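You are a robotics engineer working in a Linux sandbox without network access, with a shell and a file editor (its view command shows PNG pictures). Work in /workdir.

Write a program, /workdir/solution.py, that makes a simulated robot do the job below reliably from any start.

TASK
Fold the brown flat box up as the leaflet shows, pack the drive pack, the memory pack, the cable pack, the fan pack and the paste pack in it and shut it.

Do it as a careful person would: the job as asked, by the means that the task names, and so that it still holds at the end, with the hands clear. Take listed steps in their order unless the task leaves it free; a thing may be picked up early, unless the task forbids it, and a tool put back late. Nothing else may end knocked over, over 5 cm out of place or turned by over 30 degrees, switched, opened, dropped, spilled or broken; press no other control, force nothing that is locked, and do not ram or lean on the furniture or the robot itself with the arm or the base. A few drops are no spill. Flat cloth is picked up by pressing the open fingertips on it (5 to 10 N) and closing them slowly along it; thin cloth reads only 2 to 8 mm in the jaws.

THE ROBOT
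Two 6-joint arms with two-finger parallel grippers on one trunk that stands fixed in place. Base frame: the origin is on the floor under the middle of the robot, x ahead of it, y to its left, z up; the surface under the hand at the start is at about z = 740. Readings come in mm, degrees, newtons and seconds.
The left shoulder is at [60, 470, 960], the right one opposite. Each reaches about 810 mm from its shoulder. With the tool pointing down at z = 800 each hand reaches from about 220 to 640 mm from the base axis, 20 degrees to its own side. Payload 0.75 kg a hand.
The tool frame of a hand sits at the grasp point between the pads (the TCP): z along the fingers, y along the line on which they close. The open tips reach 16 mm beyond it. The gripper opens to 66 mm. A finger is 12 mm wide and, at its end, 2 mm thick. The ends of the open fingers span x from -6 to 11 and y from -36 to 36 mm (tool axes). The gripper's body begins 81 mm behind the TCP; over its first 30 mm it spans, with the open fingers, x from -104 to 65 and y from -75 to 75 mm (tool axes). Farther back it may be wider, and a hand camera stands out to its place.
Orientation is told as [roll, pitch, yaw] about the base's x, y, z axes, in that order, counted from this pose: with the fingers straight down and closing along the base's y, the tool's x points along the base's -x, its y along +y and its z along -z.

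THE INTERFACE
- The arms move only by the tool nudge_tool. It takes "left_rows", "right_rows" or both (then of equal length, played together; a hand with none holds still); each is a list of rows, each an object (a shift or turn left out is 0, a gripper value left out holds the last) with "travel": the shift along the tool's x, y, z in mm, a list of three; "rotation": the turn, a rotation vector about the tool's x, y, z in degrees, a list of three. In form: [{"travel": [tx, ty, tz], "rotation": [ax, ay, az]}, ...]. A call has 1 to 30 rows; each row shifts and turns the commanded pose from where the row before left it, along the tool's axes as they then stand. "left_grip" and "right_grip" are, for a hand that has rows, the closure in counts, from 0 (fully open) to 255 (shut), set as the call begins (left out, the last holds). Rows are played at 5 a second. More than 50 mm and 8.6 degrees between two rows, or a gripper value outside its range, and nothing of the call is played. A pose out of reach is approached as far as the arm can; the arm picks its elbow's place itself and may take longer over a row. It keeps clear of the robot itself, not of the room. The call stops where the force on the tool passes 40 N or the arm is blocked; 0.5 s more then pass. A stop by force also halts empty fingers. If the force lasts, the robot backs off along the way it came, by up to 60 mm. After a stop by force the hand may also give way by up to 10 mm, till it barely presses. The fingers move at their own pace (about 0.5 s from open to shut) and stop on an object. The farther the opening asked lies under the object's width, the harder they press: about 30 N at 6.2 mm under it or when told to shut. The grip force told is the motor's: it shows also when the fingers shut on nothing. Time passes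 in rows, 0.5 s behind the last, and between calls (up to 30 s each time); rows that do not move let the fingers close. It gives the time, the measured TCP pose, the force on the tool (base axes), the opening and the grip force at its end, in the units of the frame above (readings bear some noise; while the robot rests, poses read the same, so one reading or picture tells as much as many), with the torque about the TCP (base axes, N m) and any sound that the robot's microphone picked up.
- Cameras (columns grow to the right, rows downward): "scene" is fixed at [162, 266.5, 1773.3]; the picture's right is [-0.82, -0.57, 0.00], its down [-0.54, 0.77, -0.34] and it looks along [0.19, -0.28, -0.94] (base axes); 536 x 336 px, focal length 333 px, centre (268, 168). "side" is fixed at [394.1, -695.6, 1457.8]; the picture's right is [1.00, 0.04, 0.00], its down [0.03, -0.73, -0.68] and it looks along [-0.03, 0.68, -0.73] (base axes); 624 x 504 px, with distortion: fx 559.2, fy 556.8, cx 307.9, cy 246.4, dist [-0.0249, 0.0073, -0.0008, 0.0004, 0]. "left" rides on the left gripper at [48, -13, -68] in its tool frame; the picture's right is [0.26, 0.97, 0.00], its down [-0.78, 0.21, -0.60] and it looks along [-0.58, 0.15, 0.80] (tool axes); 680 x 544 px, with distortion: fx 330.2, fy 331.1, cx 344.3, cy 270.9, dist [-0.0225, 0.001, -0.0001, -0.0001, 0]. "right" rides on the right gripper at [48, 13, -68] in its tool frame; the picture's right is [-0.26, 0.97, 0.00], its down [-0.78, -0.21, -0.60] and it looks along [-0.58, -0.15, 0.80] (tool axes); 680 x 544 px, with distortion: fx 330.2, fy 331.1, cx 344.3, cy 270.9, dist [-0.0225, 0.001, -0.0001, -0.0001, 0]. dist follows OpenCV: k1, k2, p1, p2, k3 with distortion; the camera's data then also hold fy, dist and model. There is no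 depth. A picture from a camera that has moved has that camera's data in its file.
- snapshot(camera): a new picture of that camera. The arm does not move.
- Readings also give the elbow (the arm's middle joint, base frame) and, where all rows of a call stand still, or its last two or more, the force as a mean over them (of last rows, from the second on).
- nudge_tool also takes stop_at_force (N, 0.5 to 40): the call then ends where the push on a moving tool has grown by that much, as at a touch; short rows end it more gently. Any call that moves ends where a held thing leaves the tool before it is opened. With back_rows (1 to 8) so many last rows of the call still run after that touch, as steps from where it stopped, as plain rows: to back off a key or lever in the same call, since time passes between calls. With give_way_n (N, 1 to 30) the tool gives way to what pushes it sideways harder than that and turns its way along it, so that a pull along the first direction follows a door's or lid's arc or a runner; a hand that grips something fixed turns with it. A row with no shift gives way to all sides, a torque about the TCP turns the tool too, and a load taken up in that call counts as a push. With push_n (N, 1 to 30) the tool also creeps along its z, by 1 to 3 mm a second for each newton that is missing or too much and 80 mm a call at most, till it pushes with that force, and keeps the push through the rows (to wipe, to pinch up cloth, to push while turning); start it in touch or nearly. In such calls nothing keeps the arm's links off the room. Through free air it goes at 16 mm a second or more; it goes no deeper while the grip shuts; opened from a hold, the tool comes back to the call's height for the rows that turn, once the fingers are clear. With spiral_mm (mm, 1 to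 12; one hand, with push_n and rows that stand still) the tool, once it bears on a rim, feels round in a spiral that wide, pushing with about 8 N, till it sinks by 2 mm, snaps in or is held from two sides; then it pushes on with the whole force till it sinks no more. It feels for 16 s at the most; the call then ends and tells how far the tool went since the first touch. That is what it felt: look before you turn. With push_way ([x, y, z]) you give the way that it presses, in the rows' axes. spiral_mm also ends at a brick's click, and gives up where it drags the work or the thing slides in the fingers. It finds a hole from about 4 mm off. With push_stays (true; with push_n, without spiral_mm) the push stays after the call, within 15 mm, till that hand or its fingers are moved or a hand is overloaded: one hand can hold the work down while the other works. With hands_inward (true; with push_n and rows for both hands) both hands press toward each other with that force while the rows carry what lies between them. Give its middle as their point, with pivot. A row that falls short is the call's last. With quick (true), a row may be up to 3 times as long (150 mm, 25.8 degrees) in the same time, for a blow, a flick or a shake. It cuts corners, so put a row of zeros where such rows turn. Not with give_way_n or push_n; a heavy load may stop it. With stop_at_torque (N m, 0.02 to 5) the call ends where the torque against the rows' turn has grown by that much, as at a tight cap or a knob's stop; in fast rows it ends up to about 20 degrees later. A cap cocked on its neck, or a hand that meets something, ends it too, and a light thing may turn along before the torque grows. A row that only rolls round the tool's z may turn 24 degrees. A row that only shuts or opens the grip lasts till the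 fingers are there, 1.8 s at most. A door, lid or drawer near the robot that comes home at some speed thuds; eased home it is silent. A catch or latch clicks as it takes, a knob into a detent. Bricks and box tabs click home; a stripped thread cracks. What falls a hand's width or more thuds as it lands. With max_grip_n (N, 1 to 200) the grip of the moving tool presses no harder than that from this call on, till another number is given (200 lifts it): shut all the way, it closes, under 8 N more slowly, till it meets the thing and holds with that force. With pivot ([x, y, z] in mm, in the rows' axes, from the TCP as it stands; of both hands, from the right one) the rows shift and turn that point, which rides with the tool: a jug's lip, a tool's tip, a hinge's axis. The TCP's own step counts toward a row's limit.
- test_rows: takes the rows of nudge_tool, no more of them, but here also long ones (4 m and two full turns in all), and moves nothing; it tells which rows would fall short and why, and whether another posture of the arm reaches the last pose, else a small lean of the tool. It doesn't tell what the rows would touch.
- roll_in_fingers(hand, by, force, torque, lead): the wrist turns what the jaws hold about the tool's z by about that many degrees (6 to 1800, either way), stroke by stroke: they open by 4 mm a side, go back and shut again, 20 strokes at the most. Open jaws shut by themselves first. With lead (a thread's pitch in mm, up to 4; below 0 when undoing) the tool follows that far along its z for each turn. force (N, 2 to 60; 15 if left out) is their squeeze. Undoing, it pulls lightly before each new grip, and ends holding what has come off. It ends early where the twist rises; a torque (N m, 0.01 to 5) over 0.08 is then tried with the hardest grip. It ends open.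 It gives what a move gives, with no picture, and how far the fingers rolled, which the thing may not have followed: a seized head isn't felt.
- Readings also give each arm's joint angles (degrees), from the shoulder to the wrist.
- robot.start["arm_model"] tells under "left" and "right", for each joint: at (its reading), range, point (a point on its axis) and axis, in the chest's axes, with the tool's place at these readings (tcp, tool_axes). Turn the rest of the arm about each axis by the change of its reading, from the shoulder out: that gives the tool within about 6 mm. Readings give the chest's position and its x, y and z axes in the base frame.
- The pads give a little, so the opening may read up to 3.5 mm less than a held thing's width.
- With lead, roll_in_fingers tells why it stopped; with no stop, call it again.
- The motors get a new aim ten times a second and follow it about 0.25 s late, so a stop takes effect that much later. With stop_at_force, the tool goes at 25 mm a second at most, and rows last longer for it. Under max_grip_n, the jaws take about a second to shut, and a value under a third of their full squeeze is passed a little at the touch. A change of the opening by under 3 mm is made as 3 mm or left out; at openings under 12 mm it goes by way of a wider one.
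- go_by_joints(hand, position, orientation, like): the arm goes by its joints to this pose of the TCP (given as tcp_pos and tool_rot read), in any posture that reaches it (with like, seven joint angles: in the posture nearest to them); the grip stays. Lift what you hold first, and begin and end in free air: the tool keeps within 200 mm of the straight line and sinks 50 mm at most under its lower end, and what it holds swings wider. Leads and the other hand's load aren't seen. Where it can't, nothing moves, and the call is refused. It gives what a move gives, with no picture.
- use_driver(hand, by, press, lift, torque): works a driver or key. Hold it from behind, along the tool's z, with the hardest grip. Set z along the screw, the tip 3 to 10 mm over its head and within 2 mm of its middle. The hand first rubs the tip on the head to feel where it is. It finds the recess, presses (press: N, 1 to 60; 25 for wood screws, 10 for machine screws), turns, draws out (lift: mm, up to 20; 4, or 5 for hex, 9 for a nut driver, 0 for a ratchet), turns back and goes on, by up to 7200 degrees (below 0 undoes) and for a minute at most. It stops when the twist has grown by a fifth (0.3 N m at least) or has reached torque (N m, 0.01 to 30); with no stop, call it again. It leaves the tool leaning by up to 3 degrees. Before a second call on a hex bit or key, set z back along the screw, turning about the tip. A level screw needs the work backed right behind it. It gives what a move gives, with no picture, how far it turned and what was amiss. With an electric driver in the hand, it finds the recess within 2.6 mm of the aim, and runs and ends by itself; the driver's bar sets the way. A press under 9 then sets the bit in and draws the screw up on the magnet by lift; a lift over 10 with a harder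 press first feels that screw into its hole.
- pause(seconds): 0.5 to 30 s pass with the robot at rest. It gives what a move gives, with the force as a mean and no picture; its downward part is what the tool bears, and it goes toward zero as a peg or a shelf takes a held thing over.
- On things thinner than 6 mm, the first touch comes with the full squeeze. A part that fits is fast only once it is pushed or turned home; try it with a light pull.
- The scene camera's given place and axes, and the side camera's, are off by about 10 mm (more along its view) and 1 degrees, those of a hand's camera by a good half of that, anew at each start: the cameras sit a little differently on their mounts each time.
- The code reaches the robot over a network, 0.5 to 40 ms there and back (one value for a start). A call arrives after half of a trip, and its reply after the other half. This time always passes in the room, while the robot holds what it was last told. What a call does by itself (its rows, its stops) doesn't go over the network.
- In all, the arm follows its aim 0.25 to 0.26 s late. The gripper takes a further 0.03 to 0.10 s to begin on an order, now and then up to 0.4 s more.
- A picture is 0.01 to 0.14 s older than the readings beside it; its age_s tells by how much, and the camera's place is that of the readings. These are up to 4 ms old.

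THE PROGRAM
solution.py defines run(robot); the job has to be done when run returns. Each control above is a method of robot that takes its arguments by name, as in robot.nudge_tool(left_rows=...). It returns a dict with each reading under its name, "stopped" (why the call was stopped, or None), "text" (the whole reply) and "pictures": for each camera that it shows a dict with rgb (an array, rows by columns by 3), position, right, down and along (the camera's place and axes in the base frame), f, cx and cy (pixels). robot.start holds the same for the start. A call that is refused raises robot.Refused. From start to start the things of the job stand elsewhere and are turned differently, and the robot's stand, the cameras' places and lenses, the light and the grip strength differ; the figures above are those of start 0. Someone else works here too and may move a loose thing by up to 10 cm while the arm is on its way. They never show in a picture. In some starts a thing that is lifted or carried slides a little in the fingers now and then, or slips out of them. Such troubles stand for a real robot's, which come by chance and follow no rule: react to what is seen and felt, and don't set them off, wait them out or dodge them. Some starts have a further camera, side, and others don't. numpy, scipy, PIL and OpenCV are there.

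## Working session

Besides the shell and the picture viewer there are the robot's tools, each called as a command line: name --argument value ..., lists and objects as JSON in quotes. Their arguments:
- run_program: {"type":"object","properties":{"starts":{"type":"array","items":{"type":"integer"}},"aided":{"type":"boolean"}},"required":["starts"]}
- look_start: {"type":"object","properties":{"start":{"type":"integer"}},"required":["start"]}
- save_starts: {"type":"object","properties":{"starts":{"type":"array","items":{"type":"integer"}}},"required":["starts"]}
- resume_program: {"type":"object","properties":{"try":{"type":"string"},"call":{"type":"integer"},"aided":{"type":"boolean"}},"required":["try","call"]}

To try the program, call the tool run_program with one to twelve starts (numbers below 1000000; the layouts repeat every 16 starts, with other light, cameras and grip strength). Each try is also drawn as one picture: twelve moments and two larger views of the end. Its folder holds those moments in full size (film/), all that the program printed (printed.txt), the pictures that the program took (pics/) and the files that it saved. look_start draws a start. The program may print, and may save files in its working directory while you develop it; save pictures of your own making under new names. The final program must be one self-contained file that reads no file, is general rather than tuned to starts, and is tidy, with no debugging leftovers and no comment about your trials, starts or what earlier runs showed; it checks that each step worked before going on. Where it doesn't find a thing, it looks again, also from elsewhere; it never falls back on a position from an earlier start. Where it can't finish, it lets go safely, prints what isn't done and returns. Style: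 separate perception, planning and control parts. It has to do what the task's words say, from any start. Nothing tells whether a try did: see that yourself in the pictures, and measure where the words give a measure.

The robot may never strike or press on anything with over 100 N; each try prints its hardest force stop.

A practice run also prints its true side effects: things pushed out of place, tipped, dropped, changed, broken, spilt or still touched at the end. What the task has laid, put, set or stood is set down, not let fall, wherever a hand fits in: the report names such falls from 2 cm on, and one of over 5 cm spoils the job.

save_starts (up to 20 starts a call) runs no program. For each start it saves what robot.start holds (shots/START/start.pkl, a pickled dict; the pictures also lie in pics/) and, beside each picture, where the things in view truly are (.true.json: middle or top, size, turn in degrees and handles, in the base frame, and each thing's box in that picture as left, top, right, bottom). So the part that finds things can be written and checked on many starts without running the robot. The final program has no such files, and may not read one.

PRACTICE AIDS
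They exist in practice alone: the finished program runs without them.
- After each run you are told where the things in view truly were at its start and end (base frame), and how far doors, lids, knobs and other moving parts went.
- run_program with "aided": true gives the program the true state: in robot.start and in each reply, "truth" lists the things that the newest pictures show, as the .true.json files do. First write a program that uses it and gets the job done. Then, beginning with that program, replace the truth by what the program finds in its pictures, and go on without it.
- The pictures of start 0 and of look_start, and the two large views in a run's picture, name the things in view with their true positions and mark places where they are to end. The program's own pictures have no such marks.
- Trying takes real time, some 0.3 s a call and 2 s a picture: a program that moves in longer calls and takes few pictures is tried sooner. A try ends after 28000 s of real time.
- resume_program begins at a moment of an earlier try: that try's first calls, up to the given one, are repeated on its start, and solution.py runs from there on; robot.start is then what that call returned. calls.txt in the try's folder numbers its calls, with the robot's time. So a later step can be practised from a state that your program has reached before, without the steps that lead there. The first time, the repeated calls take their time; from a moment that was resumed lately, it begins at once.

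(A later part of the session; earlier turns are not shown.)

```bash
cd /workdir && ls && ls src dev && wc -l src/*.py
```

```text
__pycache__
dev
pics
runs
shots
solution.py
src
start0
t1.py
t2.py
t3.py
t4.py
t5.py
t6.py
t7.py
v
dev:
calfit.pkl
calfit.py
calmodel.py
cam.py
dry.py
dyn.py
e1.py
e2.py
e3.py
e4.py
e5.py
e6.py
e7.py
e8.py
f1.py
f2.py
f3.py
fing.py
fing2.py
fl.pkl
fm.py
go.sh
hand.py
harness.py
kin.py
last.sh
lg.sh
lib0.py
mk.py
mk.sh
mont.py
mos.py
pl.py
t1.py
t_cal.py
x1.py
x10.py
x11.py
x12.py
x13.py
x14.py
x15.py
x16.py
x17.py
x18.py
x19.py
x2.py
x3.py
x4.py
x5.py
x6.py
x7.py
x8.py
x9.py
xc.py

src:
a_geom.py
b_see.py
c_plan.py
c_steps.py
d_move.py
e_job.py
f_fold.py
  242 src/a_geom.py
  365 src/b_see.py
  253 src/c_plan.py
  281 src/c_steps.py
  201 src/d_move.py
   46 src/e_job.py
  360 src/f_fold.py
 1748 total
```

```bash
cd /workdir && cat src/a_geom.py
```

```text
"""Fold a flat mailer box, put five packs into it and shut it, with two soft arms.

Lengths are in mm and angles in degrees; poses are 4 x 4 matrices in the base frame.
"""
import functools
import itertools
import math
import re

import cv2
import numpy as np
from scipy.ndimage import map_coordinates
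from scipy.optimize import least_squares
from scipy.spatial import cKDTree
from scipy.spatial.distance import cdist
from scipy.spatial.transform import Rotation

TABLE = 740.0
HANDS = ("left", "right")
X, Y, Z = np.eye(3)


class Failed(Exception):
    """A step could not be done."""


# ============================================================ geometry

def sin(angle):
    return math.sin(math.radians(angle))


def cos(angle):
    return math.cos(math.radians(angle))


def wrap(angle, period=360.0):
    return (angle + period / 2) % period - period / 2


def unit(vector):
    vector = np.asarray(vector, float)
    return vector / np.linalg.norm(vector, axis=-1, keepdims=True)


def rigid(position=(0, 0, 0), axes=None):
    pose = np.eye(4)
    pose[:3, 3] = position
    if axes is not None:
        pose[:3, :3] = axes
    return pose


def rotation(vector):
    """The matrix of a rotation vector given in degrees."""
    return cv2.Rodrigues(np.radians(np.asarray(vector, float)))[0]


def rotation_vector(matrix):
    return np.degrees(Rotation.from_matrix(matrix).as_rotvec())


def turn(axis, angle, about=(0, 0, 0)):
    axes = rotation(unit(axis) * angle)
    return rigid(about - axes @ np.asarray(about, float), axes)


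def nudged(pose, change):
    """The pose shifted and turned by a six-vector given in its own axes."""
    return pose @ rigid(change[:3], rotation(change[3:]))


def apply(pose, points):
    return np.asarray(points, float) @ pose[:3, :3].T + pose[:3, 3]


def inverse(pose):
    return rigid(-pose[:3, :3].T @ pose[:3, 3], pose[:3, :3].T)


def between(start, end, share):
    swing = rotation_vector(start[:3, :3].T @ end[:3, :3])
    return rigid(start[:3, 3] + share * (end[:3, 3] - start[:3, 3]), start[:3, :3] @ rotation(share * swing))


def apart(first, second):
    """Distance and angle between two poses."""
    swing = rotation_vector(first[:3, :3].T @ second[:3, :3])
    return np.linalg.norm(first[:3, 3] - second[:3, 3]), np.linalg.norm(swing)


def aligned(along, across):
    """Axes whose z is `along` and whose y lies toward `across`."""
    z = unit(along)
    y = unit(across - z * np.dot(across, z))
    return np.column_stack([np.cross(y, z), y, z])


# ============================================================ the arms

SHOULDER = {"left": np.array([60.0, 470.0, 960.0]), "right": np.array([60.0, -470.0, 960.0])}
MIRROR = {"left": -1.0, "right": 1.0}
UPPER_ARM = np.array([60.0, 0.0, 300.0])
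FOREARM = 300.0
WRIST_TO_TCP = 199.7
JOINT_RANGE = np.array([[-172, -101, 8, -170, 8, -170], [172, 68, 172, 170, 121, 170]], float)
JOINT_STIFFNESS = np.radians([75.0, 265.0, 227.0, 78.0, 80.0, 20.0])       # N m per degree
TOOL_AT_ZERO = np.diag([-1.0, 1.0, -1.0])
TIP = np.array([4.0, 0.0, 16.0])                  # between the fingertips, in the tool frame
WIDEST = 66.0


def forward(hand, joints):
    """The tool's pose, and each joint's axis with a point on it."""
    sign = MIRROR[hand]
    waist = rotation(Z * sign * joints[0])
    upper = waist @ rotation(Y * joints[1])
    fore = upper @ rotation(Y * joints[2])
    rolled = fore @ rotation(Z * sign * joints[3])
    tool = rolled @ rotation(Y * joints[4]) @ rotation(Z * sign * joints[5])
    elbow = SHOULDER[hand] + upper @ UPPER_ARM
    wrist = elbow + FOREARM * fore[:, 2]
    axes = np.array([sign * Z, waist[:, 1], waist[:, 1], sign * fore[:, 2], rolled[:, 1], sign * tool[:, 2]])
    points = np.array([SHOULDER[hand], SHOULDER[hand], elbow, wrist, wrist, wrist])
    return rigid(wrist + WRIST_TO_TCP * tool[:, 2], tool), axes, points


def solve(hand, pose):
    """The joint angles that give this pose of the tool, or None where it is too far."""
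    reach = pose[:3, 3] - WRIST_TO_TCP * pose[:3, 2] - SHOULDER[hand]
    span, upper = np.linalg.norm(reach), np.linalg.norm(UPPER_ARM)
    if not 20 < span < upper + FOREARM - 0.2:
        return None
    heading = math.degrees(math.atan2(reach[1], reach[0]))
    slope = math.degrees(math.acos(reach[2] / span))
    at_shoulder = math.acos((upper ** 2 + span ** 2 - FOREARM ** 2) / (2 * upper * span))
    at_wrist = math.acos((FOREARM ** 2 + span ** 2 - upper ** 2) / (2 * FOREARM * span))
    shoulder = slope - math.degrees(at_shoulder + math.atan2(UPPER_ARM[0], UPPER_ARM[2]))
    dip = slope + math.degrees(at_wrist)
    rest = (rotation(Z * heading) @ rotation(Y * dip)).T @ pose[:3, :3]
    first, pitch, last = np.degrees([math.atan2(rest[1, 2], rest[0, 2]), math.acos(np.clip(rest[2, 2], -1, 1)),
                                     math.atan2(rest[2, 1], -rest[2, 0])])
    sign = MIRROR[hand]
    return np.array([sign * heading, shoulder, dip - shoulder, sign * first, pitch, sign * last])


def joint_load(hand, joints, force, point):
    """The joint torques (N m) with which the tool exerts this force at this point of its frame."""
    pose, axes, points = forward(hand, joints)
    return np.cross(axes, apply(pose, point) - points) @ force / 1000


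def read_pose(reply, hand):
    axes = Rotation.from_euler("xyz", reply[hand + "_tool_rot"], degrees=True).as_matrix()
    return rigid(reply[hand + "_tcp_pos"], axes @ TOOL_AT_ZERO)


# ============================================================ the box
# Its frame lies under the middle of the floor: u runs across, v toward the lid, z up.
# Panels with a + or - in their name lie on that side of u.

CARD = 3.0
SIDE_U, WALL_V, EAR_V, WING_U = 101.5, 86.5, 83.0, 96.0
RIDGE_V, INNER_V, LID_V, FLAP_V = 140.0, 146.5, 140.0, 302.4
LENGTH = {"side": 52.0, "wing": 46.5, "flap": 43.6, "front": 53.5}      # from a panel's crease to its edge
HALF_WIDTH = {"side": 70.0, "wing": 35.0, "flap": 70.0, "front": 80.0}  # how far from its middle it is worked


def box_panels():
    """Each panel's parent, a point on its crease, the way it leads from there, and its flat outline."""
    def both_ways(half):
        return half + [(-u, v) for u, v in reversed(half)]

    panels = {
        "floor": (None, (0, 0), (0, 1), both_ways([(SIDE_U, -WALL_V), (SIDE_U, WALL_V)])),
        "front": ("floor", (0, -WALL_V), (0, -1), both_ways([(102, -RIDGE_V), (102, -WALL_V)])),
        "ridge": ("front", (0, -RIDGE_V), (0, -1), both_ways([(98.5, -INNER_V), (98.5, -RIDGE_V)])),
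        "inner": ("ridge", (0, -INNER_V), (0, -1), both_ways([(96.5, -198), (98.5, -INNER_V)])),
        "back": ("floor", (0, WALL_V), (0, 1), both_ways([(102, WALL_V), (102, LID_V)])),
        "lid": ("back", (0, LID_V), (0, 1), both_ways([(98, LID_V), (99, FLAP_V)])),
        "flap": ("lid", (0, FLAP_V), (0, 1), both_ways([(94, FLAP_V), (82, 346)])),
    }
    for mark, s in (("+", 1), ("-", -1)):
        def placed(outline, along=1):
            return [(s * u, along * v) for u, v in outline][::s * along]

        ear = [(104, EAR_V), (152.5, EAR_V), (152.5, 123), (143, 143), (104, 143)]
        wing = [(WING_U, 145), (108.5, 148), (122, 160), (142.5, 193), (142.5, 280), (WING_U, 298.5)]
        side = [(SIDE_U, -EAR_V), (153.5, -EAR_V), (153.5, EAR_V), (SIDE_U, EAR_V)]
        panels["side" + mark] = ("floor", (s * SIDE_U, 0), (s, 0), placed(side))
        panels["front ear" + mark] = ("side" + mark, (s * 128, -EAR_V), (0, -1), placed(ear, -1))
        panels["back ear" + mark] = ("side" + mark, (s * 128, EAR_V), (0, 1), placed(ear))
        panels["wing" + mark] = ("lid", (s * WING_U, 236), (s, 0), placed(wing))
    return panels


PANELS = box_panels()
CREASES = list(PANELS)[1:]


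def kind(name):
    return name.rstrip("+-")


def twin(name):
    return kind(name) + ("-" if name.endswith("+") else "+")


def family(name):
    """A panel and all that hang on it."""
    return [name] + [kin for child in CREASES if PANELS[child][0] == name for kin in family(child)]


def crease_line(name):
    """A point on a panel's crease and the axis about which it folds, as the blank lies flat."""
    _, point, way, _ = PANELS[name]
    return np.array([*point, CARD / 2]), np.cross([*way, 0], Z)


def fold(frame, angles):
    """For each panel the pose that carries it from its place in the flat blank to where it stands."""
    poses = {"floor": frame}
    for name in CREASES:
        point, axis = crease_line(name)
        poses[name] = poses[PANELS[name][0]] @ turn(axis, angles[name], point)
    return poses


def box_frame(x, y, yaw):
    return rigid((x, y, TABLE), rotation(Z * yaw))


def heading_of(frame):
    return math.degrees(math.atan2(frame[1, 0], frame[0, 0]))


def slab(name):
    """The corners of a panel, lower face first."""
    return np.array([(u, v, z) for z in (0, CARD) for u, v in PANELS[name][3]], float)


SLABS = {name: slab(name) for name in PANELS}
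```

```bash
cd /workdir && cat src/b_see.py
```

```text
# ============================================================ perception

class Picture:
    """A camera's picture and lens; `given` is the camera's pose as the robot tells it."""

    def __init__(self, name, data):
        self.name = name
        self.rgb = cv2.GaussianBlur(np.asarray(data["rgb"], np.float32), (0, 0), 0.8)
        axes = np.column_stack([data["right"], data["down"], data["along"]])
        self.given = rigid(data["position"], Rotation.from_matrix(axes).as_matrix())
        self.focal = np.array([data["f"], data.get("fy", data["f"])], float)
        self.centre = np.array([data["cx"], data["cy"]], float)
        self.radial = (0.0, 0.0) if data.get("dist") is None else data["dist"][:2]
        self.size = np.array(self.rgb.shape[1::-1])
        self.warmth = (self.rgb[..., 0] - self.rgb[..., 2]) / (self.rgb.sum(2) + 10)

    def project(self, camera, points):
        """Pixels of points in space; points behind or far beside the camera land outside the picture."""
        seen = (np.asarray(points, float) - camera[:3, 3]) @ camera[:3, :3]
        flat = seen[..., :2] / np.maximum(seen[..., 2:], 1.0)
        square = np.minimum((flat ** 2).sum(-1, keepdims=True), 3.0)
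        return flat * (1 + self.radial[0] * square + self.radial[1] * square ** 2) * self.focal + self.centre

    def holds(self, pixels, margin=0):
        return ((pixels >= margin) & (pixels <= self.size - 1 - margin)).all(-1)


def sample(image, pixels, outside=np.nan):
    return map_coordinates(image, [pixels[..., 1], pixels[..., 0]], order=1, cval=outside)


def image_normals(picture, camera, points, tangents, outward):
    """Pixels of points on edges, and there the edges' outward normals in the picture."""
    pixels = picture.project(camera, points)
    along = picture.project(camera, points + tangents) - pixels
    normals = unit(along[:, ::-1] * [1, -1] + 1e-9)
    way = ((picture.project(camera, points + outward) - pixels) * normals).sum(1)
    return pixels, normals * np.where(way < 0, -1, 1)[:, None]


def find_edges(score, pixels, normals, reach, run=5):
    """How far along each normal the score drops from 1 to 0, nearest such place first; nan for none."""
    steps = np.arange(-reach - run, reach + run + 1)
    profile = sample(score, pixels[:, None] + steps[None, :, None] * normals[:, None])

    def at(offset):
        return profile[:, run + offset:run + offset + 2 * reach]

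    with np.errstate(invalid="ignore", divide="ignore"):
        crossing = (at(0) >= 0.5) & (at(1) < 0.5)
        for offset in (run - 1, run):
            crossing &= (at(1 - offset) > 0.62) & (at(offset) < 0.38)
        place = steps[run:run + 2 * reach] + (at(0) - 0.5) / (at(0) - at(1))
    best = np.where(crossing, np.abs(place), np.inf).argmin(1)
    rows = np.arange(len(pixels))
    return np.where(crossing[rows, best], place[rows, best], np.nan)


def edge_samples(outline, spacing):
    """Points along a polyline, with its direction at each."""
    points, ways = [], []
    for start, end in zip(outline[:-1], outline[1:]):
        length = np.linalg.norm(end - start)
        count = int(length // spacing)
        for share in (np.arange(count) + 0.5) / max(count, 1):
            points.append(start + share * (end - start))
            ways.append((end - start) / length)
    return np.array(points).reshape(-1, 3), np.array(ways).reshape(-1, 3)


# The open fingers' outlines in the right tool's frame, as its camera sees them.
FINGER_OUTLINES = np.array([[[14.0, -44.2, -9.4], [8.6, -33.3, 16.4], [-1.0, -32.6, 15.2], [-14.8, -36.6, -22.0]],
                            [[-14.0, 36.1, -22.0], [-0.6, 32.4, 14.6], [9.2, 32.8, 15.5], [14.4, 43.2, -9.5]]])


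def measure_mount(hand, pictures, mount):
    """How a hand's camera really sits on it, from the dark fingers in its pictures: change and covariance."""
    grey = np.percentile([picture.rgb.max(2) for picture in pictures], 65, axis=0)
    dark, light = np.percentile(grey, (12, 70))
    score = np.clip((light - grey) / (light - dark), -0.2, 1.2)
    points, tangents, outward = [], [], []
    for outline in FINGER_OUTLINES * [1, MIRROR[hand], 1]:
        found, ways = edge_samples(outline, 2.0)
        points.append(found)
        tangents.append(ways)
        outward.append(unit(found - (0.7 * outline[1:3].mean(0) + 0.3 * outline[[0, 3]].mean(0))))
    points, tangents, outward = (np.vstack(part) for part in (points, tangents, outward))
    lens = pictures[0]
    _, normals = image_normals(lens, mount, points, tangents, outward)
    shifts = np.array(list(itertools.product(np.arange(-20, 21, 1.6), repeat=3)))
    pixels = lens.project(mount, points - (shifts @ mount[:3, :3].T)[:, None])
    contrast = sample(score, pixels - 5 * normals, 0.5) - sample(score, pixels + 5 * normals, 0.5)
    change = np.r_[shifts[contrast.mean(1).argmax()], 0, 0, 0]
    spread = np.array([10, 10, 10, 0.45, 0.45, 0.45])
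    for reach in (10, 5, 4):
        pixels, normals = image_normals(lens, nudged(mount, change), points, tangents, outward)
        offsets = find_edges(score, pixels, normals, reach, run=4)
        good = np.isfinite(offsets)
        if good.sum() < 20:
            return np.zeros(6), np.diag(spread ** 2)

        def misses(values):
            moved = lens.project(nudged(mount, values), points) - pixels
            return np.r_[((moved * normals).sum(1) - offsets)[good] / 1.5, values / spread]

        result = least_squares(misses, change, loss="soft_l1")
        change = result.x
    return change, np.linalg.inv(result.jac.T @ result.jac) + np.diag([0.4, 0.4, 0.4, 0, 0, 0]) ** 2


def panel_samples(name):
    corners = SLABS[name][:len(SLABS[name]) // 2]
    return edge_samples(np.vstack([corners, corners[:1]]), 6.0)


def panel_surface(name):
    """Points all over a panel."""
    outline = SLABS[name][:len(SLABS[name]) // 2, :2].astype(np.float32)
    low, high = outline.min(0), outline.max(0)
    inside = [(u, v, 0) for u in np.arange(low[0] + 7, high[0], 14) for v in np.arange(low[1] + 7, high[1], 14)
              if cv2.pointPolygonTest(outline, (float(u), float(v)), False) > 0]
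    return np.vstack([panel_samples(name)[0], np.reshape(inside, (-1, 3))]) + Z * CARD / 2


EDGES = {name: panel_samples(name) for name in PANELS}
SURFACE = {name: panel_surface(name) for name in PANELS}


def draw_solids(picture, camera, solids, shrink=1):
    """A mask of convex solids, each given by its corners."""
    mask = np.zeros(picture.size[::-1] // shrink, np.uint8)
    for corners in solids:
        depth = (corners - camera[:3, 3]) @ camera[:3, 2] - 15.0
        if depth.min() < 0:
            front, behind = np.nonzero(depth > 0)[0], np.nonzero(depth <= 0)[0]
            cuts = [corners[i] + (corners[j] - corners[i]) * depth[i] / (depth[i] - depth[j])
                    for i in front for j in behind]
            corners = np.array([*corners[front], *cuts])
        if len(corners):
            pixels = np.clip((picture.project(camera, corners) + 0.5) / shrink - 0.5, -3e4, 3e4)
            cv2.fillConvexPoly(mask, cv2.convexHull(np.round(pixels * 8).astype(np.int32)), 1, shift=3)
    return mask


class Scene:
    """What is known of the arms' and cameras' errors, the box's place and its creases, as one Gaussian."""

    JOINTS = {"left": slice(0, 6), "right": slice(6, 12)}
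    CAMERA = {"left": slice(12, 18), "right": slice(18, 24), "scene": slice(24, 30)}
    PLACE = slice(30, 33)
    ANGLE = {name: 33 + i for i, name in enumerate(CREASES)}
    JITTER = slice(33 + len(CREASES), 39 + len(CREASES))          # of the camera, in one picture

    def __init__(self, start):
        self.mean = np.zeros(self.JITTER.stop)
        spread = np.full(self.JITTER.stop, 0.02)
        self.mount = {}
        for hand in HANDS:
            self.mount[hand] = inverse(read_pose(start, hand)) @ Picture(hand, start["pictures"][hand]).given
            spread[self.JOINTS[hand]] = [1.0, 0.7, 0.7, 2.5, 2.0, 1.5]
            spread[self.CAMERA[hand]] = [8, 8, 8, 0.5, 0.5, 0.5]
        spread[self.CAMERA["scene"]] = [10, 10, 18, 1, 1, 1]
        self.covariance = np.diag(spread ** 2)
        self.tones = {}

    # ---- what is believed

    @property
    def place(self):
        return self.mean[self.PLACE].copy()

    @property
    def frame(self):
        return box_frame(*self.place)

    @property
    def angles(self):
        return {name: self.mean[index] for name, index in self.ANGLE.items()}

    @property
    def panels(self):
        return fold(self.frame, self.angles)

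    def solids(self, frame=None, angles=None):
        poses = fold(self.frame if frame is None else frame, {**self.angles, **(angles or {})})
        return [apply(poses[name], SLABS[name]) for name in PANELS]

    def obstacles(self, without=()):
        return np.zeros((0, 3))

    def joint_errors(self, hand):
        return self.mean[self.JOINTS[hand]]

    def true_joints(self, picture):
        return solve(picture.name, picture.given @ inverse(self.mount[picture.name])) + self.joint_errors(picture.name)

    def camera(self, picture):
        """Where the camera really stood."""
        pose = picture.given
        if picture.name in HANDS:
            pose = forward(picture.name, self.true_joints(picture))[0] @ self.mount[picture.name]
        return nudged(pose, self.mean[self.CAMERA[picture.name]] + self.mean[self.JITTER])

    def assume(self, part, mean, covariance):
        """Forget what was known of this part of the state."""
        index = np.atleast_1d(np.arange(len(self.mean))[part])
        self.mean[index] = mean
        self.covariance[index, :] = 0
        self.covariance[:, index] = 0
        self.covariance[np.ix_(index, index)] = covariance

    def expect_place(self, place=None, shift=8.0, swing=3.0):
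        self.assume(self.PLACE, self.place if place is None else place, np.diag([shift, shift, swing]) ** 2)

    def expect_angle(self, name, angle, spread=4.0):
        self.assume(self.ANGLE[name], angle, spread ** 2)

    # ---- telling card from table

    def learn_tones(self, pictures):
        """Note how warm table and card look to a camera, from where the box is believed to lie."""
        card, table = [], []
        for picture in pictures:
            mask = draw_solids(picture, self.camera(picture), self.solids())
            lit = picture.rgb.max(2) > 0.5 * np.percentile(picture.rgb.max(2), 70)
            around = cv2.dilate(mask, np.ones((picture.size[0] // 8,) * 2, np.uint8)) > mask
            card.append(picture.warmth[(mask > 0) & lit])
            table.append(picture.warmth[around & lit])
        card, table = np.median(np.concatenate(card)), np.concatenate(table)
        self.tones[pictures[0].name] = np.median(table[table < np.percentile(table, 10) + 0.06]), card

    def cardness(self, picture):
        """1 on card, 0 on the table and nan where the picture is too dark to tell."""
        table, card = self.tones[picture.name]
        brightness = picture.rgb.max(2)
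        score = (picture.warmth - table) / (card - table)
        return np.where(brightness > 0.3 * np.percentile(brightness, 75), score, np.nan)

    def votes(self, picture, shrink):
        score = np.nan_to_num(self.cardness(picture), nan=0.5)
        votes = (np.abs(score - 1) < 0.3).astype(np.float32) - (score < 0.3)
        return cv2.resize(votes, tuple(picture.size // shrink), interpolation=cv2.INTER_AREA)

    # ---- searching

    def search_blank(self, picture):
        """Find the flat blank anywhere on the table in the scene camera's picture."""
        cell = 4.0
        grid = np.stack(np.meshgrid(np.arange(-150, 1000, cell), np.arange(-750, 750, cell), [TABLE]), -1)[:, :, 0]
        pixels = picture.project(self.camera(picture), grid)
        warmth, brightness = sample(picture.warmth, pixels), sample(picture.rgb.max(2), pixels)
        middle = (np.abs(grid[..., 0] - 440) < 140) & (np.abs(grid[..., 1]) < 500) & np.isfinite(warmth)
        lit = np.nan_to_num(brightness) > 0.4 * np.median(brightness[middle])
        table, card = np.percentile(warmth[middle & lit], (20, 80))
        score = np.where(lit, (warmth - table) / (card - table), 0.5)
        votes = (np.abs(score - 1) < 0.3).astype(np.float32) - (score < 0.3)
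        best = (-np.inf,)
        for yaw in range(0, 360, 3):
            template = np.zeros((201, 201), np.uint8)
            for corners in self.solids(box_frame(0, 0, yaw)):
                cv2.fillConvexPoly(template, cv2.convexHull(np.round(corners[:, :2] / cell + 100).astype(np.int32)), 1)
            rim = cv2.dilate(template, np.ones((11, 11), np.uint8)) - template
            match = cv2.filter2D(votes, -1, template.astype(np.float32) - rim, borderType=cv2.BORDER_CONSTANT)
            at = np.unravel_index(match.argmax(), match.shape)
            best = max(best, (match[at] / (template.sum() + rim.sum()), *grid[at][:2], yaw))
        if best[0] < 0.35:
            return False
        self.expect_place(best[1:], 25.0, 4.0)
        self.learn_tones([picture])
        return True

    def agreement(self, pictures, choices):
        """For each choice of (place, angles): how well its outline fits the card seen in the pictures."""
        totals = np.zeros(len(choices))
        for picture in pictures:
            shrink = 1 if picture.name == "scene" else 4
            votes, camera = self.votes(picture, shrink), self.camera(picture)
            for i, (place, angles) in enumerate(choices):
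                mask = draw_solids(picture, camera, self.solids(box_frame(*place), angles), shrink)
                totals[i] += votes[mask > 0].sum()
        return totals

    # ---- fitting

    def outline(self, picture, camera):
        """The points on the box's outline in this picture: panel numbers, points, pixels and normals."""
        poses, parts = self.panels, []
        for number, name in enumerate(PANELS):
            points, tangents = EDGES[name]
            outward = np.cross(tangents, Z)
            view = apply(inverse(poses[name]), camera[:3, 3]) - points
            upper = ((view * outward).sum(1) > 0) != (view[:, 2] > 0)
            axes = poses[name][:3, :3].T
            bulge = outward + np.where(upper, 1, -1)[:, None] * Z
            parts.append((np.full(len(points), number), apply(poses[name], points + upper[:, None] * CARD * Z),
                          tangents @ axes, bulge @ axes))
        numbers, points, tangents, outward = (np.concatenate(part) for part in zip(*parts))
        pixels, normals = image_normals(picture, camera, points, tangents, outward)
        depth = (points - camera[:3, 3]) @ camera[:3, 2]
        keep = picture.holds(pixels, 6) & (depth > 40)
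        mask = draw_solids(picture, camera, self.solids()).astype(np.float32)
        gap = np.clip(4 * picture.focal[0] / np.maximum(depth, 40), 2.5, 12)[:, None]
        keep &= sample(mask, pixels + gap * normals, 0) + sample(mask, pixels + 2.5 * normals, 0) < 0.5
        return numbers[keep], points[keep], pixels[keep], normals[keep], depth[keep]

    def sensitivity(self, picture, camera, numbers, points, pixels, normals):
        """How far each outline point moves along its normal for a unit change in each part of the state."""
        slope = np.column_stack([((picture.project(camera, points + 0.1 * axis) - pixels) * normals).sum(1) * 10
                                 for axis in (X, Y, Z)])

        def swing(axis, about):
            return np.radians((np.cross(axis, points - about) * slope).sum(1))

        rows = np.zeros((len(points), len(self.mean)))
        own = np.column_stack([slope @ camera[:3, :3]] + [swing(axis, camera[:3, 3]) for axis in camera[:3, :3].T])
        rows[:, self.CAMERA[picture.name]] = rows[:, self.JITTER] = -own
        if picture.name in HANDS:
            _, axes, centres = forward(picture.name, self.true_joints(picture))
            rows[:, self.JOINTS[picture.name]] = -np.column_stack([swing(*joint) for joint in zip(axes, centres)])
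        rows[:, self.PLACE] = np.column_stack([slope[:, :2], swing(Z, self.frame[:3, 3])])
        poses = self.panels
        for number, name in enumerate(PANELS):
            while name != "floor":
                point, axis = crease_line(name)
                moved = swing(poses[name][:3, :3] @ axis, apply(poses[name], point))
                rows[numbers == number, self.ANGLE[name]] = moved[numbers == number]
                name = PANELS[name][0]
        return rows

    def fit(self, picture):
        """Bring the belief in line with the box's outline in a picture; tells how many points fit and don't."""
        jitter = [0.3] * 3 + [0.02] * 3 if picture.name == "scene" else [0.6] * 3 + [0.15] * 3
        self.assume(self.JITTER, 0, np.diag(jitter) ** 2)
        score, run = self.cardness(picture), 3 if picture.name == "scene" else 5
        prior, weight = self.mean.copy(), np.linalg.inv(self.covariance)
        doubt, information, fitting = None, weight, np.zeros(0, bool)
        for _ in range(9):
            camera = self.camera(picture)
            numbers, points, pixels, normals, depth = self.outline(picture, camera)
            if len(points) < 8:
                break
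            rows = self.sensitivity(picture, camera, numbers, points, pixels, normals)
            noise = np.hypot(0.5, 0.7 * picture.focal[0] / depth)
            if doubt is None:
                doubt = np.percentile(np.sqrt(((rows @ self.covariance) * rows).sum(1)), 90)
            offsets = find_edges(score, pixels, normals, int(np.clip(3 * doubt, 4, 60)), run)
            found = np.isfinite(offsets)
            rows, offsets, noise = rows[found], offsets[found], noise[found]
            width, step = np.maximum(noise, 0.5 * doubt), np.zeros(len(prior))
            for _ in range(4):
                trust = 0.4 / width ** 2 / (1 + ((offsets - rows @ step) / (1.5 * width)) ** 2)
                information = weight + (rows.T * trust) @ rows
                step = np.linalg.solve(information, (rows.T * trust) @ offsets + weight @ (prior - self.mean))
            self.mean += step
            fitting = np.abs(offsets - rows @ step) < 2 * noise
            doubt *= 0.55
        good, bad = int(fitting.sum()), int((~fitting).sum())
        if good < 15 or bad > 0.6 * good:
            self.mean = prior
            return 0, bad
        self.covariance = np.linalg.inv(information)
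        self.mean[self.JITTER] = 0
        return good, bad
```

```bash
cd /workdir && cat src/c_plan.py
```

```text
# ============================================================ planning

PLATFORM_X, PLATFORM_Z = 180.0, 833.0             # the front and top of the robot's stand
STRETCHED = 28.0                                  # the elbow's angle from which on the arm presses well
PINCH = 44.0                                      # the opening with which a hand comes down over a wall
ROOMY = 20.0                                      # more room than this is of no use
# Balls (x, y, z, radius) that cover the gripper's body, and one finger of the shut hand.
BODY_BALLS = np.array([(x, y, z, 6) for x in (-30, 22) for y in (-69, 69) for z in (-86, -104)]
                      + [(52, y, -88, 16) for y in (-13, 13)] + [(-84, 0, -118, 30), (-50, 0, -125, 22)]
                      + [(-8, y, -97, 22) for y in (-40, 0, 40)] + [(0, 0, -145, 38), (0, 0, -195, 38)], float)
FINGER_BALLS = np.array([(4, 1, 11, 5), (3, 3, 0, 8), (2, 6, -16, 12), (-2, 9, -36, 16), (-8, 8, -58, 20)], float)
FINGERS = 2 * len(FINGER_BALLS)
# Corners of the two shut fingers, from their tips back.
STICK = np.array([(x, side * (2 + 0.4 * depth), 16 - depth) for depth in range(0, 60, 8) for side in (1, -1)
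                  for x in (-1 - 0.37 * depth, 9 + 0.21 * depth)])


def balls(hand, pose, joints, opening=WIDEST):
    """Rows of centre and radius for balls round the fingers, the gripper and the forearm."""
    _, _, points = forward(hand, joints)
    finger = FINGER_BALLS + [0, opening / 2, 0, 0]
    own = np.vstack([finger, finger * [1, -1, 1, 1], BODY_BALLS])
    forearm = [(*(points[3] + share * (points[2] - points[3])), 36) for share in (0.2, 0.4, 0.6, 0.8)]
    return np.vstack([np.column_stack([apply(pose, own[:, :3]), own[:, 3]]), forearm])


def gap(first, second):
    return (cdist(first[:, :3], second[:, :3]) - first[:, 3:] - second[:, 3]).min()


def other_hand(hand):
    return HANDS[hand == "left"]


def tool_pose(point, along, across, at=TIP):
    """The pose with the tool's point `at` on `point`, its fingers pointing `along` and closing `across`."""
    axes = aligned(along, np.asarray(across, float))
    return rigid(np.asarray(point, float) - axes @ at, axes)


def facing(point, along, heading):
    """The pose with the fingertips at `point` and the hand's camera looking toward a compass heading."""
    return tool_pose(point, along, (-sin(heading), cos(heading), 0))


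def moved(pose, shift):
    return rigid(shift) @ pose


def backed(pose, distance):
    """The pose drawn back along the fingers."""
    return pose @ rigid((0, 0, -distance))


def parked(hand):
    side = -MIRROR[hand]
    return facing((290, 400 * side, TABLE + 230), -Z, -50 * side)


def joint_path(hand, start, end, count):
    """Poses on the way with the joints turning evenly, lifted to be no lower than the straight line."""
    first, last = solve(hand, start), solve(hand, end)
    poses = []
    for share in np.arange(1, count) / count:
        pose = forward(hand, first + share * (last - first))[0]
        lifted = moved(pose, Z * max(0.0, start[2, 3] + share * (end[2, 3] - start[2, 3]) - pose[2, 3]))
        poses.append(pose if solve(hand, lifted) is None else lifted)
    return poses + [end]


class Plan:
    """Poses that a hand is to pass through, how much they are disliked, and the choices that led to them."""

    def __init__(self, hand, poses, penalty=0.0, opening=WIDEST, **choices):
        self.hand, self.poses, self.penalty, self.opening = hand, poses, penalty, opening
        self.room = None
        vars(self).update(choices)

    @property
    def score(self):
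        return self.room - self.penalty

    def balls(self):
        return np.vstack([balls(self.hand, pose, solve(self.hand, pose), self.opening) for pose in self.poses])


class Space:
    """Where the hands may be: within reach, and clear of the table, the stand, standing things and each other."""

    def __init__(self, scene, frame=None, angles=None, without=()):
        self.scene = scene
        self.frame = scene.frame if frame is None else frame
        self.angles = {**scene.angles, **(angles or {})}
        self.panels = fold(self.frame, self.angles)
        points = np.vstack([apply(self.panels[name], SURFACE[name]) for name in PANELS if name not in without]
                           + [scene.obstacles(without)])
        points = points[points[:, 2] > TABLE + 9]
        self.things = cKDTree(points) if len(points) else None

    def hinge(self, name):
        return hinge_frame(self.panels[PANELS[name][0]], name)

    def room(self, hand, pose, opening=WIDEST, other=None):
        """The least margin (about mm) that this pose leaves; below zero it can't be taken."""
        joints = solve(hand, pose)
        if joints is None:
            return -100.0
        readings = joints - self.scene.joint_errors(hand)
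        margin = 2 * min((readings - JOINT_RANGE[0]).min(), (JOINT_RANGE[1] - readings).min())
        margin = min(margin, 0.8 * (joints[2] - STRETCHED))
        if margin < 0:
            return margin
        own = balls(hand, pose, joints, opening)
        table = (own[FINGERS:, 2] - own[FINGERS:, 3]).min() - TABLE - 4
        stand = (np.maximum(own[:, 0] - PLATFORM_X, own[:, 2] - PLATFORM_Z) - own[:, 3]).min() - 16
        margin = min(margin, 3 * table, stand)
        if self.things is not None:
            margin = min(margin, 2 * ((self.things.query(own[:, :3])[0] - own[:, 3]).min() - 3))
        return margin if other is None else min(margin, gap(own, other) - 20)

    def fits(self, plan, other=None):
        plan.room = ROOMY
        for pose in plan.poses:
            plan.room = min(plan.room, self.room(plan.hand, pose, plan.opening, other))
            if plan.room < 0:
                return False
        wrists = np.array([solve(plan.hand, pose)[3:] for pose in plan.poses])
        return np.abs(np.diff(wrists, axis=0)).max(initial=0) < 120

    def best(self, plans, other=None):
        """The plan with the most room for its penalty, or None if none fits."""
        best = None
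        for plan in sorted(plans, key=lambda plan: plan.penalty):
            if best is not None and ROOMY - plan.penalty <= best.score:
                break
            if self.fits(plan, other) and (best is None or plan.score > best.score):
                best = plan
        return best

    def fitting(self, plans):
        return sorted(filter(self.fits, plans), key=lambda plan: -plan.score)

    def route(self, starts, ends, openings):
        """Stages {hand: pose} by which the hands get to their ends through free air."""
        def lifted(poses, height):
            raised = {hand: moved(pose, Z * max(0.0, TABLE + height - pose[2, 3])) for hand, pose in poses.items()}
            return {hand: pose if self.room(hand, pose) > 0 else poses[hand] for hand, pose in raised.items()}

        def least_room(stages):
            here, least = dict(starts), ROOMY
            for stage in stages:
                paths = {hand: joint_path(hand, here[hand], stage.get(hand, here[hand]), 8) for hand in HANDS}
                for i in range(1, 7):
                    own = {hand: balls(hand, paths[hand][i], solve(hand, paths[hand][i]), openings[hand]) for hand in HANDS}
                    least = min(least, *(self.room(hand, paths[hand][i], openings[hand], own[other_hand(hand)])
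                                         for hand in stage))
                here.update(stage)
            return least

        moving = {hand: starts[hand] for hand in ends}
        routes = [[ends]] + [[lifted(moving, height), lifted(ends, height), ends] for height in (150, 220, 300)]
        home = {hand: parked(hand) for hand in ends}
        for height in (150, 260):
            routes += [[lifted(moving, height), home, lifted(ends, height), ends]]
        rooms = []
        for stages in routes:
            rooms.append(least_room(stages))
            if rooms[-1] >= 6:
                break
        return routes[int(np.argmax(rooms))]


def paired(plans, holds, cost=lambda plan, hold: 0.0):
    """The best of these fitting plans beside which the other hand can take one of the fitting holds."""
    best, best_score = None, -np.inf
    for plan, hold in itertools.product(plans, holds):
        penalty = plan.penalty + hold.penalty + cost(plan, hold)
        if hold.hand != plan.hand and plan.room + hold.room - penalty > best_score:
            room = gap(plan.balls, hold.balls) - 20
            score = min(plan.room, room) + min(hold.room, room) - penalty
            if room > 0 and score > best_score:
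                best, best_score = (plan, hold), score
    if best is None:
        return None
    best[0].hold, best[0].worth = best[1], best_score
    return best[0]


def pressing_plans(hands, spots):
    """Ways to press the shut fingers on one of these (point, penalty), leaning back toward the shoulder."""
    plans = []
    for hand, (point, penalty), lean, swing, roll in itertools.product(
            hands, spots, (12, 25, 37, 48), (0, -25, 25, -50, 50), (0, 90, 180, 270)):
        way = rotation(Z * swing) @ unit((point - SHOULDER[hand]) * [1, 1, 0])
        axes = aligned(way * sin(lean) - Z * cos(lean), np.cross(Z, way)) @ rotation(Z * roll)
        pose = rigid(point - Z * ((STICK - TIP) @ axes[2]).min() - axes @ TIP, axes)
        plans.append(Plan(hand, [pose, moved(pose, Z * 75)], penalty + 0.15 * lean + 0.03 * abs(swing), 0.0,
                          wall=None, point=point))
    return plans


def pinching_plans(hands, space, walls):
    """Ways to take one of these walls between the fingers, if it stands."""
    plans = []
    for hand, wall, along, lean, flip in itertools.product(hands, walls, (0, -25, 25, -50, 50), range(-45, 46, 15), (1, -1)):
        if space.angles[wall] > 62 and abs(along) < HALF_WIDTH[kind(wall)]:
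            axes = aligned(rotation(Z * lean) @ -X, Z * flip)
            upright = space.hinge(wall) @ (rigid(X * -3.3) @ turn(Y, -90) if wall == "front" else turn(Y, -87))
            pose = upright @ rigid((LENGTH[kind(wall)] - 30 + 5 * abs(sin(lean)), along, 0) - axes @ TIP, axes)
            plans.append(Plan(hand, [pose, moved(pose, Z * 70)], 0.08 * abs(lean) + 0.03 * abs(along), PINCH,
                              wall=wall, point=apply(pose, TIP)))
    return plans


def hinge_frame(parent_pose, name):
    """A frame amid a panel's crease: x leads into the flat panel, y along the crease, z off its inner face."""
    _, point, way, _ = PANELS[name]
    return parent_pose @ rigid((*point, CARD / 2), np.column_stack([(*way, 0), np.cross(Z, (*way, 0)), Z]))


def hinge_force(hinge, angle, inward=0.0, onward=0.0):
    """A force toward the crease and one that folds the panel on, in the base frame."""
    return hinge[:3, :3] @ rotation(Y * -angle) @ [-inward, 0, onward]


class Scoop:
    """One finger, the outer (1) or the inner (-1), set to work on a panel whose crease is level."""

    def __init__(self, along, lean, flip, finger=1):
        self.along, self.lean, self.flip, self.finger = along, lean, flip, finger

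    def contact(self, opening=WIDEST):
        return TIP + Y * self.flip * self.finger * opening / 2

    def at(self, hinge, radius, angle, above=0.0, tilt=6.0, opening=WIDEST):
        """The fingertip so far from the crease, where the panel lies when folded by this angle."""
        axes = rotation(Y * tilt) @ aligned(rotation(X * self.lean) @ -Z, X * self.flip)
        height = radius * sin(angle) + above + 4.5 * abs(sin(self.lean)) - CARD / 2
        return hinge @ rigid((radius * cos(angle), self.along, height) - axes @ self.contact(opening), axes)


def against_ear(space, name, angle, axes, clear=0.0):
    """The pose in which the shut fingers, coming from above, just touch an ear that is folded by this angle."""
    ear = hinge_frame(space.panels[PANELS[name][0]], name) @ turn(Y, -angle)
    up = ear[:3, 1] * np.sign(ear[2, 1])
    tip = ear[:3, 3] + 42 * ear[:3, 0]
    tip += up * (TABLE + 13 - tip[2]) / up[2]
    corners = (STICK - TIP) @ axes.T
    reach = (corners[corners[:, 2] < 44] @ ear[:3, 2]).max()
    return rigid(tip - unit(ear[:3, 2] * [1, 1, 0]) * (reach + CARD / 2 + clear) - axes @ TIP, axes)
```

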